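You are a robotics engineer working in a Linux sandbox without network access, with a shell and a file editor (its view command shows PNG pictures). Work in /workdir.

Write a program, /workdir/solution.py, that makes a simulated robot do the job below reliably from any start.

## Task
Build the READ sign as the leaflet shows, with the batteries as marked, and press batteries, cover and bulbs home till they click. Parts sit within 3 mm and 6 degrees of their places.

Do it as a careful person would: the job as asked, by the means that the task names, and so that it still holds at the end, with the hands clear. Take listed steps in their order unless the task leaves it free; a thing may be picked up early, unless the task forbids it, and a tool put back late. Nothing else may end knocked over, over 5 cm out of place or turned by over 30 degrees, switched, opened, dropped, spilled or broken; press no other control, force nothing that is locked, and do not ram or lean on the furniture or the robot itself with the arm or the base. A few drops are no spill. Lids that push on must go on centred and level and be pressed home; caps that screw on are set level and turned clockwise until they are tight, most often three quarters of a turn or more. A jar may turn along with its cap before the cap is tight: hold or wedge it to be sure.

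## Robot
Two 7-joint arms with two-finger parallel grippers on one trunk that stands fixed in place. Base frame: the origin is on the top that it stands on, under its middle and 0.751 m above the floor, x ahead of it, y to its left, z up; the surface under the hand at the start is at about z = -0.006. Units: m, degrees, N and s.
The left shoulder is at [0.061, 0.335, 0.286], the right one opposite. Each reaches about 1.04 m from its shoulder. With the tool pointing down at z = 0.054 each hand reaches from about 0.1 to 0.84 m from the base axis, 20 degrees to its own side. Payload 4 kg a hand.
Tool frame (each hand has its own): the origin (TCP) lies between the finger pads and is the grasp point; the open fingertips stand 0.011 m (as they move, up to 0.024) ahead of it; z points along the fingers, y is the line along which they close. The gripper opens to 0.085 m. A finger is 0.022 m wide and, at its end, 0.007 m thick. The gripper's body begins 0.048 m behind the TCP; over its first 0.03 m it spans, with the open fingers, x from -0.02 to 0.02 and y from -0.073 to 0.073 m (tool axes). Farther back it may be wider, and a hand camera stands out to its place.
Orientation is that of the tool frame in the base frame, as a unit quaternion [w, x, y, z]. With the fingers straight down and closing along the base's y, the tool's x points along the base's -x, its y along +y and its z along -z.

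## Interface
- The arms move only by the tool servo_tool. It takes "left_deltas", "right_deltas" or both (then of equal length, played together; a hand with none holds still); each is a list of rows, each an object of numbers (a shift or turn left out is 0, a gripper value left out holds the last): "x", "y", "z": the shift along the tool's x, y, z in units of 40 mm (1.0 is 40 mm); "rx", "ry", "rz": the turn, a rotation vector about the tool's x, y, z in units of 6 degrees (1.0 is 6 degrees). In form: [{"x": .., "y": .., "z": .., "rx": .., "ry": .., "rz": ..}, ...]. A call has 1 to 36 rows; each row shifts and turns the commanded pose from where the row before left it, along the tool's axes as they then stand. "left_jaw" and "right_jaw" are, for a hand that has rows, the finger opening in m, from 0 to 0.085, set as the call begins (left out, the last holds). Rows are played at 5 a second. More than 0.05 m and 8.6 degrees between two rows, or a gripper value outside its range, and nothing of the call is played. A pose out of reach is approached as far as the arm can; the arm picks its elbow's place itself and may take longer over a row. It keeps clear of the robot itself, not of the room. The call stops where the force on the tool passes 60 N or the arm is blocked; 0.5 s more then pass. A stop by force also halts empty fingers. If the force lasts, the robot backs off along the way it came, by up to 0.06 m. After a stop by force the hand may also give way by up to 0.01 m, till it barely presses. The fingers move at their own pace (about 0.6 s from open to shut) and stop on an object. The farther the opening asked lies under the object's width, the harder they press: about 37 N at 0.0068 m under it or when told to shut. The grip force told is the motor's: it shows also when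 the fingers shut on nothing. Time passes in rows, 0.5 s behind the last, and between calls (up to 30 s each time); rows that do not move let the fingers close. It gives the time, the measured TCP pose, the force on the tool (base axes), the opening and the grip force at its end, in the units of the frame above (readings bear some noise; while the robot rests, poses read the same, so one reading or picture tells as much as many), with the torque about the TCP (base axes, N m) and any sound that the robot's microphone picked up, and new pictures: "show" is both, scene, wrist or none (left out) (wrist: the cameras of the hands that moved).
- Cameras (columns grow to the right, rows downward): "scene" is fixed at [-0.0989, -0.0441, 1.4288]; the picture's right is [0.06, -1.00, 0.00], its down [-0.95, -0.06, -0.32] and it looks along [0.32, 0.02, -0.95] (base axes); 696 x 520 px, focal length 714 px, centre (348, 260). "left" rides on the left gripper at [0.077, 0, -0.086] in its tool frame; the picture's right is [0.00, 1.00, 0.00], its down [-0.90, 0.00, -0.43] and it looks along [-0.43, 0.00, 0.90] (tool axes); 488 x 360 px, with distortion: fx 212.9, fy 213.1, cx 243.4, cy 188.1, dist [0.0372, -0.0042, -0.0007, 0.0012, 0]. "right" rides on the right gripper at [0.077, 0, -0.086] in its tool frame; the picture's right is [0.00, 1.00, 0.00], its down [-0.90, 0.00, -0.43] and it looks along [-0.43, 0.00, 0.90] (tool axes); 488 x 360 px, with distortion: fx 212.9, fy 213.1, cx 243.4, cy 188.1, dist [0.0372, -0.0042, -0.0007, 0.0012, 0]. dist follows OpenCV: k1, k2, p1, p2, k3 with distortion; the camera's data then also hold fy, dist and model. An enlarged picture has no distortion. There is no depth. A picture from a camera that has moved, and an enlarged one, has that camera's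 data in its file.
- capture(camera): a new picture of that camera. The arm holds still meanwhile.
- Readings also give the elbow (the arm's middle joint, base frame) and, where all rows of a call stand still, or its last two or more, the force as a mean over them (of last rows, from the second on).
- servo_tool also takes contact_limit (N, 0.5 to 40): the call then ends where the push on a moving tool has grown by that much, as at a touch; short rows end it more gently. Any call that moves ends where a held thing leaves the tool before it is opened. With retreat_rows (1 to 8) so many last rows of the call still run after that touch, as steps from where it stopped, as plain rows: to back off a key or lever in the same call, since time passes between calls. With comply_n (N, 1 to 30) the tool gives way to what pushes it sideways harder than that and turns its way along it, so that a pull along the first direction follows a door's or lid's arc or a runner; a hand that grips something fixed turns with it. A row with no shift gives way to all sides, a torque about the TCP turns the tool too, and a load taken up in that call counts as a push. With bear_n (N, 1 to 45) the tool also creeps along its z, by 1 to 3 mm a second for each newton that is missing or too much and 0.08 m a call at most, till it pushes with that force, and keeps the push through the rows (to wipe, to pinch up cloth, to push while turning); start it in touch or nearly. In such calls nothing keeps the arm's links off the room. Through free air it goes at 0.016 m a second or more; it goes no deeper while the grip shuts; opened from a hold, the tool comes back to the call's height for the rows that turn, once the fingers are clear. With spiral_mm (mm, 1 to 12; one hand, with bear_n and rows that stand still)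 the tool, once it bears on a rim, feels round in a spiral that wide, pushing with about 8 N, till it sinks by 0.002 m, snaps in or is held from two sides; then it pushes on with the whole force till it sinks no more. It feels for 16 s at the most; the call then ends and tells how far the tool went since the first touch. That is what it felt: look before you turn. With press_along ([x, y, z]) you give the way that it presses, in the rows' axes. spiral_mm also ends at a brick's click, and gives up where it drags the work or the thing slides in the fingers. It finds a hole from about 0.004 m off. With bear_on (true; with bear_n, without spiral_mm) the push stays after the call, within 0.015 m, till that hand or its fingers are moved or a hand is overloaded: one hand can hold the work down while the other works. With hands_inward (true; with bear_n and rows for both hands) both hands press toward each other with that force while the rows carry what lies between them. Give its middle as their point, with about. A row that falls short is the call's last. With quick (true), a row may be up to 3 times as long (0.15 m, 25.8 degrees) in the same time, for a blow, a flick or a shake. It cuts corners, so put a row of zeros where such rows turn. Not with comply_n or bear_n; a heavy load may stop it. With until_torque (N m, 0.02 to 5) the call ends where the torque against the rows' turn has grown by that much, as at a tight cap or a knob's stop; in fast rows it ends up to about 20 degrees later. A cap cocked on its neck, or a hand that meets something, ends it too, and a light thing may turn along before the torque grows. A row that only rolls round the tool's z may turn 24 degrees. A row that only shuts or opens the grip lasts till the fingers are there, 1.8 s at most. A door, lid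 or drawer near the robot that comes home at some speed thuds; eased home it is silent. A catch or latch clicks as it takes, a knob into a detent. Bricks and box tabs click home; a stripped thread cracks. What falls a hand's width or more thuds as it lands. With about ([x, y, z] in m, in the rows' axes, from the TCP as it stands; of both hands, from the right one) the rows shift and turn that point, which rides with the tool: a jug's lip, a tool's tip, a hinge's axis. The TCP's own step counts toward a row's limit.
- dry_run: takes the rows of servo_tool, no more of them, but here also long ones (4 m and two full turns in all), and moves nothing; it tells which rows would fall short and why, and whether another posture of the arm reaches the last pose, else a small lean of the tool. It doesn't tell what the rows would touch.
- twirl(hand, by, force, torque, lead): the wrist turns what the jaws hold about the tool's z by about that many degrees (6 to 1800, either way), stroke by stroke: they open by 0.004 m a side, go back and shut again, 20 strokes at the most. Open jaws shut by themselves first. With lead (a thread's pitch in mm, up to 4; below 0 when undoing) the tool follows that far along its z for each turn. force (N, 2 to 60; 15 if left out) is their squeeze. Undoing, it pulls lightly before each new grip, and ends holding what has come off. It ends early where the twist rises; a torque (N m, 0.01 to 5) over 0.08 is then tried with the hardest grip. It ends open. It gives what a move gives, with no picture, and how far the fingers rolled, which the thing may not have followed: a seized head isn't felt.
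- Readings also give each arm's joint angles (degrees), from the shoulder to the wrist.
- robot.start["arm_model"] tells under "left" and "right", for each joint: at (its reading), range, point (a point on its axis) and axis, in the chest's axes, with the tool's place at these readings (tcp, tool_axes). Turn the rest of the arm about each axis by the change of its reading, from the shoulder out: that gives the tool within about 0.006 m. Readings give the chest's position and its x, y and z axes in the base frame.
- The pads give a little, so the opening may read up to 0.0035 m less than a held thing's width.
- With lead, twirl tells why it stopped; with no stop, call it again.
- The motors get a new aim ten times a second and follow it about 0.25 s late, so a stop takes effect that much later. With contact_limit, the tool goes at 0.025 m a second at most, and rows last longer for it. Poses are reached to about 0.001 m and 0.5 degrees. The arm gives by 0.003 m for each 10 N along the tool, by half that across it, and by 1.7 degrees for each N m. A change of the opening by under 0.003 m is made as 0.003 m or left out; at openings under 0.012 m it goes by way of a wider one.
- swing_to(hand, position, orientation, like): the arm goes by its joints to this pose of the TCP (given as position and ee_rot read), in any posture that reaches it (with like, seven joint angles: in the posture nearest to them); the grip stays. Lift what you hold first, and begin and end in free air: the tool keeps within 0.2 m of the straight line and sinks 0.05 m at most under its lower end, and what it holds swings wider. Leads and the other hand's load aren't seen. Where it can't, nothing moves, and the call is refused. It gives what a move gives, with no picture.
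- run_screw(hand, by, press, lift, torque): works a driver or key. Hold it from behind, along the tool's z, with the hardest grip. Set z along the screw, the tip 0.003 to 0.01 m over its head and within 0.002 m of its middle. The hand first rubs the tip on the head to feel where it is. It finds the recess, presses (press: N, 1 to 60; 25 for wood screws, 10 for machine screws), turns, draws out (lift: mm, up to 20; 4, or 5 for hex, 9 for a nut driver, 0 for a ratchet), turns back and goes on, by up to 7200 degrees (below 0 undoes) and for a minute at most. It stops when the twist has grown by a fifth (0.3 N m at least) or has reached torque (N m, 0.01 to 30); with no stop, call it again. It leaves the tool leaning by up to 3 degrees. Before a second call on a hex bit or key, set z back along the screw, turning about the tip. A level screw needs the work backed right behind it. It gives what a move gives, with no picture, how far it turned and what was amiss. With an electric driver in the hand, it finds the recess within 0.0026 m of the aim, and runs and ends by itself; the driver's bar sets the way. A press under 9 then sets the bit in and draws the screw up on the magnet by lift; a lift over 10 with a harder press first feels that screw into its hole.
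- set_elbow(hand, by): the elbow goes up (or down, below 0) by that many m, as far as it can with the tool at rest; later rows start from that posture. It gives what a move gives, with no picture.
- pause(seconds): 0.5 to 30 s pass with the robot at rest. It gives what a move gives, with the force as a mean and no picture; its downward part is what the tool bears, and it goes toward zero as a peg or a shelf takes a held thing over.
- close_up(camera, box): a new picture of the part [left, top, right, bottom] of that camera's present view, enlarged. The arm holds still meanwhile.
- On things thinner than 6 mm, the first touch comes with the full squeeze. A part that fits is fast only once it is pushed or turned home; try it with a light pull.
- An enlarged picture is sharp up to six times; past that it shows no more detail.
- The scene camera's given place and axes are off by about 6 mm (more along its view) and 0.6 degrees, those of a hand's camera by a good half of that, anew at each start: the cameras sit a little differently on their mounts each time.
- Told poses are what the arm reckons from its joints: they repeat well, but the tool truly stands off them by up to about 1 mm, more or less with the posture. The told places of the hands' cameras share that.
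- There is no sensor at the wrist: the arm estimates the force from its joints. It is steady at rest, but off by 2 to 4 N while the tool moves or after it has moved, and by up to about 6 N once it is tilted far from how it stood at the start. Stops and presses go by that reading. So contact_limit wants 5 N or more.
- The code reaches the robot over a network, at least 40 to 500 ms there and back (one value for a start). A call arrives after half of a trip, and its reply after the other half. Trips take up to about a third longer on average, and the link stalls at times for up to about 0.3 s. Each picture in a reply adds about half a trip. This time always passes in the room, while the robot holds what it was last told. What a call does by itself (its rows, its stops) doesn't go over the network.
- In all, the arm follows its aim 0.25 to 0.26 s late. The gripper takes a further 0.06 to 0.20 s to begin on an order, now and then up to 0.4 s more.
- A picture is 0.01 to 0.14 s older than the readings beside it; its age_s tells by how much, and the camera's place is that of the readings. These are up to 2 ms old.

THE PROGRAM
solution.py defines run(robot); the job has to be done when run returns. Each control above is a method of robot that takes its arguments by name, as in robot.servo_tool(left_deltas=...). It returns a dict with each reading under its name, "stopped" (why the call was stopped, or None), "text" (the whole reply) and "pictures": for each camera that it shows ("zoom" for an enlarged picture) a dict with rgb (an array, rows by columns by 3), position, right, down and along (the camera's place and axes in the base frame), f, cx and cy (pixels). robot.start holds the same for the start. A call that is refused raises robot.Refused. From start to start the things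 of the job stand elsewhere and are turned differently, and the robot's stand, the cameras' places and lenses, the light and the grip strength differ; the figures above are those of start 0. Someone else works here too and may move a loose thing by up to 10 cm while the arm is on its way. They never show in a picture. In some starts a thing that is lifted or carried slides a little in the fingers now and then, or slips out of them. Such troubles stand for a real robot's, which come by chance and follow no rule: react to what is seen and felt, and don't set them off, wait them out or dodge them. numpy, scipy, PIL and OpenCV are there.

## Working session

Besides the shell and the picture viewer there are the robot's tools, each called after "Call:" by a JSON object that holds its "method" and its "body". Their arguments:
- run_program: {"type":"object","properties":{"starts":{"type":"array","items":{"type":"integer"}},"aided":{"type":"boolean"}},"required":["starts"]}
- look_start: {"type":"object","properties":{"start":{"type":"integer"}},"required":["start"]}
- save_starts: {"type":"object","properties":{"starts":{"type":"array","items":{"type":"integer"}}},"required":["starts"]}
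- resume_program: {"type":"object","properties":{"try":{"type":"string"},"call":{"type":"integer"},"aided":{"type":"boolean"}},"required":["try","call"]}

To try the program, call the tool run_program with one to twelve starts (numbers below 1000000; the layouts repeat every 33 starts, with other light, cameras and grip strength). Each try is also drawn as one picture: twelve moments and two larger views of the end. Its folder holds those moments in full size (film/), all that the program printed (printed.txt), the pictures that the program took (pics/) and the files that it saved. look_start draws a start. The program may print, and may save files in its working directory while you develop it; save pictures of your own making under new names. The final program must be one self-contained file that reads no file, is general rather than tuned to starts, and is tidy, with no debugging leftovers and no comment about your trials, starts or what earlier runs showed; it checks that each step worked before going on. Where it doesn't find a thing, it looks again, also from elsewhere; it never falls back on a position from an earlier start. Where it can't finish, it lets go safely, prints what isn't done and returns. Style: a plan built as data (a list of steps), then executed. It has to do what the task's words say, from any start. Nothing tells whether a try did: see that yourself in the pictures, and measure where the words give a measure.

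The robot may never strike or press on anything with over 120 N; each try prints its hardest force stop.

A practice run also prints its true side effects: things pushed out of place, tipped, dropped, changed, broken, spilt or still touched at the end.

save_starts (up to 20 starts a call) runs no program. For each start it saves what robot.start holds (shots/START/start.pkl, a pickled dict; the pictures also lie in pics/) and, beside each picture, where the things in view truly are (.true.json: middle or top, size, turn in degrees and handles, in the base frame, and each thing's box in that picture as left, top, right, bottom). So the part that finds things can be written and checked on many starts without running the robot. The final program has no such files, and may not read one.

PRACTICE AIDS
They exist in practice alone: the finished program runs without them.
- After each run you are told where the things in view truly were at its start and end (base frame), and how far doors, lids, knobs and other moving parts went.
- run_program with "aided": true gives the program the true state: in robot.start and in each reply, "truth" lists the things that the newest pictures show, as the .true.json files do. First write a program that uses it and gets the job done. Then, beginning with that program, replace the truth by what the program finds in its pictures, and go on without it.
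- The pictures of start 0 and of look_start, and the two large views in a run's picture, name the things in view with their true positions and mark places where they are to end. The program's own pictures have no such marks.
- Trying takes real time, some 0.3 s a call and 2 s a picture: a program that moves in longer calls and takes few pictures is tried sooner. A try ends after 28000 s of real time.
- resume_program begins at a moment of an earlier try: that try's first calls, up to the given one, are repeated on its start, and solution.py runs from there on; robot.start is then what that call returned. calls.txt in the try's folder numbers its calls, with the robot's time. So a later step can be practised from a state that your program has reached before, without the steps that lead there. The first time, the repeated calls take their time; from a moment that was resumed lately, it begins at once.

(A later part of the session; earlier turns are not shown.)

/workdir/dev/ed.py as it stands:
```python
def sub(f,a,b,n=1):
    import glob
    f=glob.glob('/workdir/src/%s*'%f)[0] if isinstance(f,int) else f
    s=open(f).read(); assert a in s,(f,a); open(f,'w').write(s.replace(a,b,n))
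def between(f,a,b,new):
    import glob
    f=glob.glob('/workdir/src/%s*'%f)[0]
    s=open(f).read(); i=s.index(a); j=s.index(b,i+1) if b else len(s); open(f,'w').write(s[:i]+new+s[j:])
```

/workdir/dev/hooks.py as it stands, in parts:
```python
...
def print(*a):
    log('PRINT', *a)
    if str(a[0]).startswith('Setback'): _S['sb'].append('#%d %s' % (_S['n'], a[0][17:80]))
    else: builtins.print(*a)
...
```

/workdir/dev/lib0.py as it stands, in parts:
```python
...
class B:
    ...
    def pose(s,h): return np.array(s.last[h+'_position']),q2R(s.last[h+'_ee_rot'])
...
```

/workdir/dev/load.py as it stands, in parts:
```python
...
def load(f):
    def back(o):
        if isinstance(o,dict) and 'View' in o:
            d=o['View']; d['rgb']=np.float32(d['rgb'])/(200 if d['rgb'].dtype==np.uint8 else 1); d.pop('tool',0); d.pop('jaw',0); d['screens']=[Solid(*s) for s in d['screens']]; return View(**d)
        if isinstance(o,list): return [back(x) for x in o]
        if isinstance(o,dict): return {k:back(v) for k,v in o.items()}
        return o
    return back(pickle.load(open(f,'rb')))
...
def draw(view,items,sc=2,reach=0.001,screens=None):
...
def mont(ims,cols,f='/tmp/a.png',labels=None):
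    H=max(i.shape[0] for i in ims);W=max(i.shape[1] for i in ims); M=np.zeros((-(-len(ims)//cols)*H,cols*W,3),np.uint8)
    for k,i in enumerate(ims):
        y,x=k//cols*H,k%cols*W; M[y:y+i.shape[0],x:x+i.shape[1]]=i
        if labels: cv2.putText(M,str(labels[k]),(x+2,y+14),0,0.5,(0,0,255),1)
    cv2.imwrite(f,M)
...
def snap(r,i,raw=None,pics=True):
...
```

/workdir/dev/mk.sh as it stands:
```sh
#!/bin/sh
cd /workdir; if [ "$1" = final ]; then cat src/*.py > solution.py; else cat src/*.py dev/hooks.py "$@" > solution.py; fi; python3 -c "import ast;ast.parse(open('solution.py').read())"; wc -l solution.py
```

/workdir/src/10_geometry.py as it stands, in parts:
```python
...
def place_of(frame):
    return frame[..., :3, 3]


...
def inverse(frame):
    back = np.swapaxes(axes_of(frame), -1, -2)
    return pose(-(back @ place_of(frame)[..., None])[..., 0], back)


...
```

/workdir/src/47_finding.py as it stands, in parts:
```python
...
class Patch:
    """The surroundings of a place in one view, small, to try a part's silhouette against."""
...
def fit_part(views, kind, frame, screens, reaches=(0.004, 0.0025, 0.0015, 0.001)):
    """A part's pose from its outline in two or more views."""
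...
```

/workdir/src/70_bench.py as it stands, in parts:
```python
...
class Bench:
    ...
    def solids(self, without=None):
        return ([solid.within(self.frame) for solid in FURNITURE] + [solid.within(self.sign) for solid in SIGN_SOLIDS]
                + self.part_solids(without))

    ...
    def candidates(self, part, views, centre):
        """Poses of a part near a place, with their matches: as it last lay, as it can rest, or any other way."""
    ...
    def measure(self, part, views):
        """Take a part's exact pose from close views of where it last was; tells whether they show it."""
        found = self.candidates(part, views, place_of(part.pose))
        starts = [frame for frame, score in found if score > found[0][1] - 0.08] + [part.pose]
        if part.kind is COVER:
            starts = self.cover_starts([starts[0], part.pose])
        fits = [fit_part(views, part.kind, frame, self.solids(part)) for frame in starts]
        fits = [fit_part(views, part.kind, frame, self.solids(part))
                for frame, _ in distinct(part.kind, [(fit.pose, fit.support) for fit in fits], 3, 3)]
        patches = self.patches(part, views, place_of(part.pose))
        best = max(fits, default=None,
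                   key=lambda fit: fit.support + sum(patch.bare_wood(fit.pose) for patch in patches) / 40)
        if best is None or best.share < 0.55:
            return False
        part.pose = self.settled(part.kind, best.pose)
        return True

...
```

```bash
cd /workdir && cat dev/x6.py; dev/lg 40 | grep -v '^ #' | tail -40; ls runs/025_start40 runs/025_start40/film
```

```text
def _run(robot):
    b=Builder(Rig(robot))
    def see(p):
        for i in range(3):
            with suppress(Setback):
                b.lookout.search(p.kind); return b.lookout.inspect(p)
    b.lookout.search(BATTERY)
    for p in [p for p in b.bench.placed() if p.kind.is_round][1:]:
        try:
            see(p); T=p.pose; h,tool,s=b.planner.drag(p); b.drag(p); see(p)
            print(p.kind.name,np.int32(place_of(inverse(b.bench.frame)@T)*1e3),'lean %d'%lean_of(tool),'axis-shift %d'%angle_between(T[:3,2]*[1,1,0],s),s[:2]*1e3,(place_of(p.pose)-place_of(T))*1e3,'turn %d'%angle_between(T[:3,2],p.pose[:3,2]))
        except Setback as e: print(p.kind.name,e); b.stand_back()
 discover S1 . -> None <cover [ 422.7 -129.8 9.7] z[ 14 -85]> <letter R [ 207.1 -374.1 46.6] z[ 89 176]> <letter D [ 213.5 -275. 46.9] z[ 89 175]> <letter E [ 311. -380.9 48.5] z[ 89 172]> <letter A [ 319.6 -281.6 47.4] z[ 91 176]> <pink bulb [164.7 358. 2.7] z[71 53]> <pink bulb [251.9 394.8 10.6] z[ 67 -38]> <yellow bulb [305. 196.6 26.8] z[ 3 -90]> <yellow bulb [386.7 268.2 9.7] z[ 83 117]> <teal bulb [414.9 337.7 11. ] z[ 79 -142]> <teal bulb [137.9 318.2 2.5] z[ 82 106]> <purple bulb [381.7 222.6 11.5] z[ 83 -84]> <purple bulb [301.4 385.3 9.6] z[85 32]> <battery [427.2 -21.6 7.5] z[86 87]> <battery [453.6 139.5 7.7] z[ 89 -110]> 51s
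inspect <pink bulb [251.9 394.8 10.6] z[ 67 -38]>
 track_sign S2 . -> False 0s
 measure S3 <purple bulb [301.3 385.1 12.3] z[74 31]> . -> True 2s
 measure S4 <pink bulb [251.5 394.1 12.3] z[ 65 -39]> . -> True 2s
 review S5 . -> None 0s
 press S7 <pink bulb [251.5 394.1 12.3] z[ 65 -39]> -> . 0s
drag S6 <pink bulb [251.5 394.1 12.3] z[ 65 -39]> -> . 0s
drag <pink bulb [251.5 394.1 12.3] z[ 65 -39]>
 press S9 <pink bulb [251.5 394.1 12.3] z[ 65 -39]> -> . 0s
 drag S8 <pink bulb [251.5 394.1 12.3] z[ 65 -39]> -> . 0s
inspect <pink bulb [245.1 400.5 12.3] z[ 65 -39]>
 track_sign S10 . -> True 0s sign [-0.4 1.5 0. ] -0.04
 measure S11 <purple bulb [301.3 385.3 12.4] z[74 31]> . -> True 2s
 measure S12 <pink bulb [245.1 400.5 12.3] z[ 65 -39]> . -> False 2s
 review S13 . -> None <pink bulb None> 0s
review S14 . -> None 0s
discover S15 . -> None <pink bulb [262.4 427. 5.5] z[133 -29]> 1s
inspect <pink bulb [262.4 427. 5.5] z[133 -29]>
 track_sign S16 . -> True 0s sign [ 0.9 -1.1 0. ] 0.05
 measure S17 <pink bulb [262.4 427. 5.5] z[133 -29]> . -> False 2s
 review S18 . -> None 0s
review S19 . -> None 0s
discover S20 . -> None <pink bulb [263.3 427.1 2.8] z[ 86 -12]> 1s
inspect <pink bulb [263.3 427.1 2.8] z[ 86 -12]>
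 track_sign S21 . -> True 0s sign [-0.3 0.3 0. ] -0.04
 measure S22 <pink bulb [263.3 427.1 2.8] z[ 86 -12]> . -> False 2s
 review S23 . -> None 0s
Traceback (most recent call last):
 File "solution.py", line 2361, in run
 try: _run(Spy(robot))
 ~~~~^^^^^^^^^^^^
 File "solution.py", line 2376, in _run
 print(p.kind.name,np.int32(place_of(inverse(b.bench.frame)@T)*1e3),'lean %d'%lean_of(tool),'axis-shift %d'%angle_between(T[:3,2]*[1,1,0],s),s[:2]*1e3,(place_of(p.pose)-place_of(T))*1e3,'turn %d'%angle_between(T[:3,2],p.pose[:3,2]))
 ~~~~~~~~^^^^^^^^
 File "solution.py", line 73, in place_of
 return frame[..., :3, 3]
 ~~~~~^^^^^^^^^^^^
TypeError: 'NoneType' object is not subscriptable

runs/025_start40:
calls.txt
film
film.png
log.txt
pics
printed.txt
snaps.pkl
solution.py
truths.pkl

runs/025_start40/film:
00_0s.png
01_17s.png
02_32s.png
03_51s.png
04_65s.png
05_85s.png
06_98s.png
07_148s.png
08_169s.png
09_201s.png
10_226s.png
11_265s.png
```

```bash
cd /workdir && cat > /tmp/t.py <<'E'
exec(open('dev/load.py').read())
n,b,a=snap('025_start40',22)
p,views=a
print(place_of(inverse(b.frame)@p.pose)*1e3)
c=b.candidates(p,views,place_of(p.pose))
for f,s in c: print(place_of(f)*1e3,f[:3,2],s)
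ims=[]
for v in views:
    ims.append(draw(v,[(p.kind.pieces,p.pose)],sc=1,screens=v.screens+b.solids(p)))
for f in [p.pose]+[f for f,s in c]:
    ft=fit_part(views,p.kind,f,b.solids(p)); print(ft.hits,ft.wanted,place_of(ft.pose)*1e3,ft.pose[:3,2])
mont(ims,3)
E
OMP_NUM_THREADS=1 python3 /tmp/t.py
```

```text
[-16.77 459.09   2.79]
[261.78 426.29   4.77] [ 0.6  -0.53 -0.6 ] 0.6495191292674463
[262.11 426.27   3.99] [ 0.8  -0.47 -0.37] 0.6282087720412558
[261.29 426.55   3.59] [-0.8  -0.44  0.4 ] 0.578478564663718
[261.22 427.25   4.49] [-0.7   0.66  0.28] 0.5707594115019381
[ 5 37 28] [44 60 52] [262.31 425.29   3.91] [ 0.96 -0.26  0.01]
[ 0 19 30] [32 59 57] [262.32 425.74   5.25] [ 0.63 -0.52 -0.58]
[ 3 22 28] [37 59 56] [261.97 425.57   3.9 ] [ 0.83 -0.43 -0.36]
[ 0 25 27] [31 45 55] [262.26 425.12   3.66] [-0.77 -0.46  0.45]
[ 0 17 21] [38 58 58] [260.8  426.61   5.24] [-0.75  0.65  0.14]
```

View /tmp/a.png

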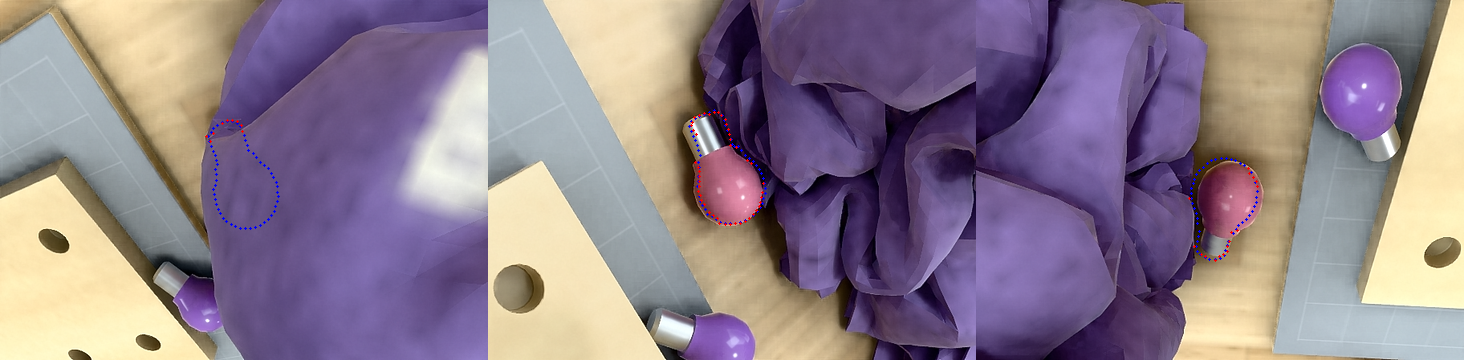

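```bash
cd /workdir && cat > /tmp/t.py <<'E'
exec(open('dev/load.py').read())
ims=[]
for S in (17,22):
  n,b,a=snap('025_start40',S)
  p,views=a
  print([ (int(q.coloured.sum()),round(q.share_seen,2)) for q in [Patch(v,p.kind,place_of(p.pose),b.solids(p)) for v in views]])
  views=views[1:]
  print(b.measure(p,views), place_of(p.pose)*1e3,p.pose[:3,2])
  ft=fit_part(views,p.kind,p.pose,b.solids(p)); print(ft.hits,ft.wanted)
  for v in views:
    ims.append(draw(v,[(p.kind.pieces,p.pose)],sc=2,screens=v.screens+b.solids(p))[160:560,280:700])
mont(ims,4)
T=pickle.load(open('runs/025_start40/truths.pkl','rb'))
k=max(T); print([t for t in T[k] if 'pink' in str(t)])
E
OMP_NUM_THREADS=1 python3 /tmp/t.py
```

```text
[(8, np.float64(0.71)), (2556, np.float64(1.0)), (2344, np.float64(0.97))]
True [262.5  425.05   5.1 ] [ 0.94 -0.23  0.24]
[46 34] [60 48]
[(6, np.float64(0.69)), (2530, np.float64(1.0)), (2683, np.float64(0.96))]
True [262.42 425.17   4.94] [ 0.91 -0.38  0.18]
[41 27] [61 52]
[{'name': 'pink letter', 'centre': [0.207, -0.374, 0.047], 'size': [0.064, 0.018, 0.094], 'yaw': -94.0, 'tilt': 0, 'foot_top_z': [0.0, 0.094]}, {'name': 'pink bulb', 'centre': [0.256, 0.426, 0.002], 'size': [0.024, 0.024, 0.038], 'yaw': 42.0, 'tilt': 76, 'foot_top_z': [-0.017, 0.022]}, {'name': 'pink bulb', 'centre': [0.161, 0.352, 0.002], 'size': [0.024, 0.024, 0.038], 'yaw': -167.0, 'tilt': 75, 'foot_top_z': [-0.017, 0.021]}]
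```

View /tmp/a.png

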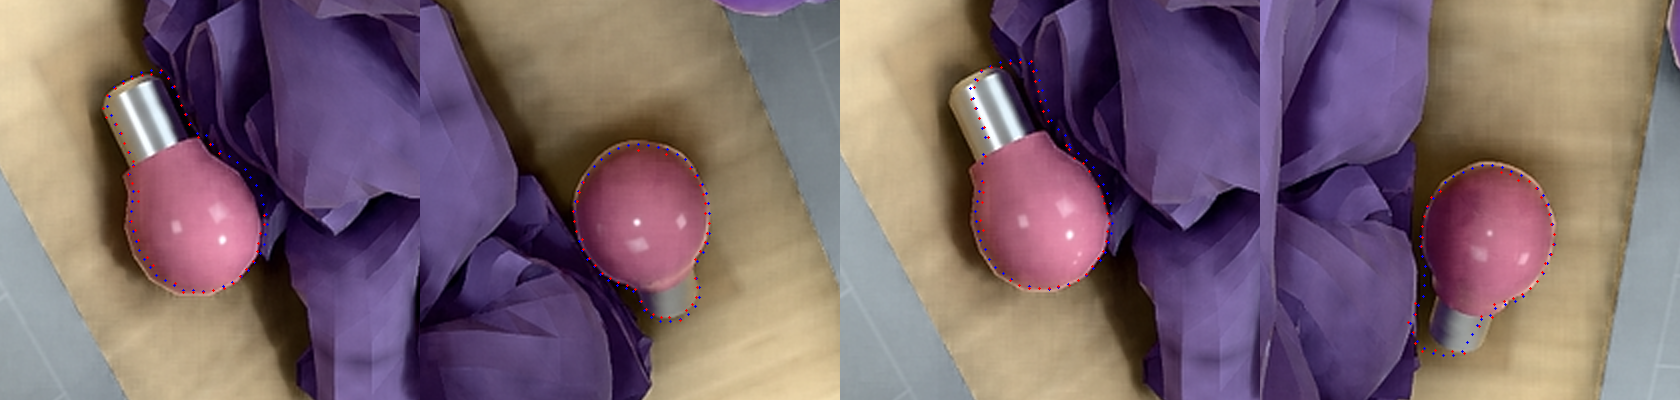

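```bash
cd /workdir && cat > /tmp/e.py <<'E'
exec(open('dev/ed.py').read())
sub(70,'''        found = self.candidates(part, views, place_of(part.pose))
        starts =''','''        areas = [Patch(view, part.kind, place_of(part.pose), []).coloured.sum() for view in views]
        views = [view for view, area in zip(views, areas) if area >= 0.1 * sorted(areas)[-2]]
        found = self.candidates(part, views, place_of(part.pose))
        starts =''')
E
python3 /tmp/e.py; cat dev/reg.py; dev/mk.sh
```

```text
exec(open('dev/load.py').read())
NAME={'letter R':'pink letter','letter E':'yellow letter','letter A':'teal letter','letter D':'purple letter'}
def truth(T,views,kind):
    n=NAME.get(kind.name,kind.name); out=[]
    for v in views:
        for t in T.get(v.number,[]):
            if all(w in t['name'] for w in n.split()) and 'centre' in t and (n!='battery' or 'cover' not in t['name']): out.append(t)
    return out
def err(T,views,part):
    ts=truth(T,views,part.kind)
    if not ts: return -1
    return min(norm(middle(part.kind,part.pose)-t['centre']) for t in ts)*1e3
if __name__=='__main__':
  for r in sys.argv[2:]:
    T=pickle.load(open(rundir(r)+'/truths.pkl','rb')) or {}; S=snaps(r); L=open(rundir(r)+'/log.txt').read(); t0=time.time(); n=0
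    for nm,i in re.findall(r'(%s) S(\d+)'%sys.argv[1],L):
        i=int(i); name,b,a=snap(r,i,S[i]); n+=1
        old=re.search(r' S%d .*'%i,L).group(0)
        if name=='discover':
            lost=[p for p in b.parts if p.is_lost]; t=time.time(); b.discover(*a)
            print(r,'S%d'%i,'discover',len(a[0]),[(p.kind.name,None if p.pose is None else int(err(T,a[0],p))) for p in lost if p.pose is None or len(lost)<5 or err(T,a[0],p)>4],'was found',old.count('<'),'of',len(lost),'%.0fs'%(time.time()-t),flush=True)
        else:
            ok=b.measure(*a); e=err(T,a[1],a[0])
            if not ok or e>2.5 or 'False' in old: print(r,old,'NOW',ok,'err %.1f'%e,flush=True)
    print(r,n,'%.0fs'%(time.time()-t0),flush=True)
2366 solution.py
```

```bash
cd /workdir && (OMP_NUM_THREADS=1 timeout 550 python3 dev/reg.py measure 53 54 55 56 > /tmp/r1.txt 2>&1 & OMP_NUM_THREADS=1 timeout 550 python3 dev/reg.py measure 59 60 62 64 > /tmp/r2.txt 2>&1; wait); cat /tmp/r1.txt /tmp/r2.txt
```

```text
53  S126 <yellow bulb [354.6 298.9  18.4] z[73 25]> . -> True 2s NOW True err 2.6
53  S127 <yellow bulb [369.1 254.6  18. ] z[74 19]> . -> True 2s NOW True err 2.5
53 27 56s
54  S11 <letter A [ 355.6 -253.5   53.7] z[ 89 174]> . -> True 1s NOW True err 6.7
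54 25 57s
55 23 52s
56  S144 <teal bulb [246.6 226.5  32.6] z[10 22]> . -> True 2s NOW True err 2.7
56 28 67s
59  S139 <teal bulb [242.8 -76.7  39.7] z[15 80]> . -> True 2s NOW True err 2.7
59 26 71s
60 23 54s
62 26 64s
64 24 45s
```

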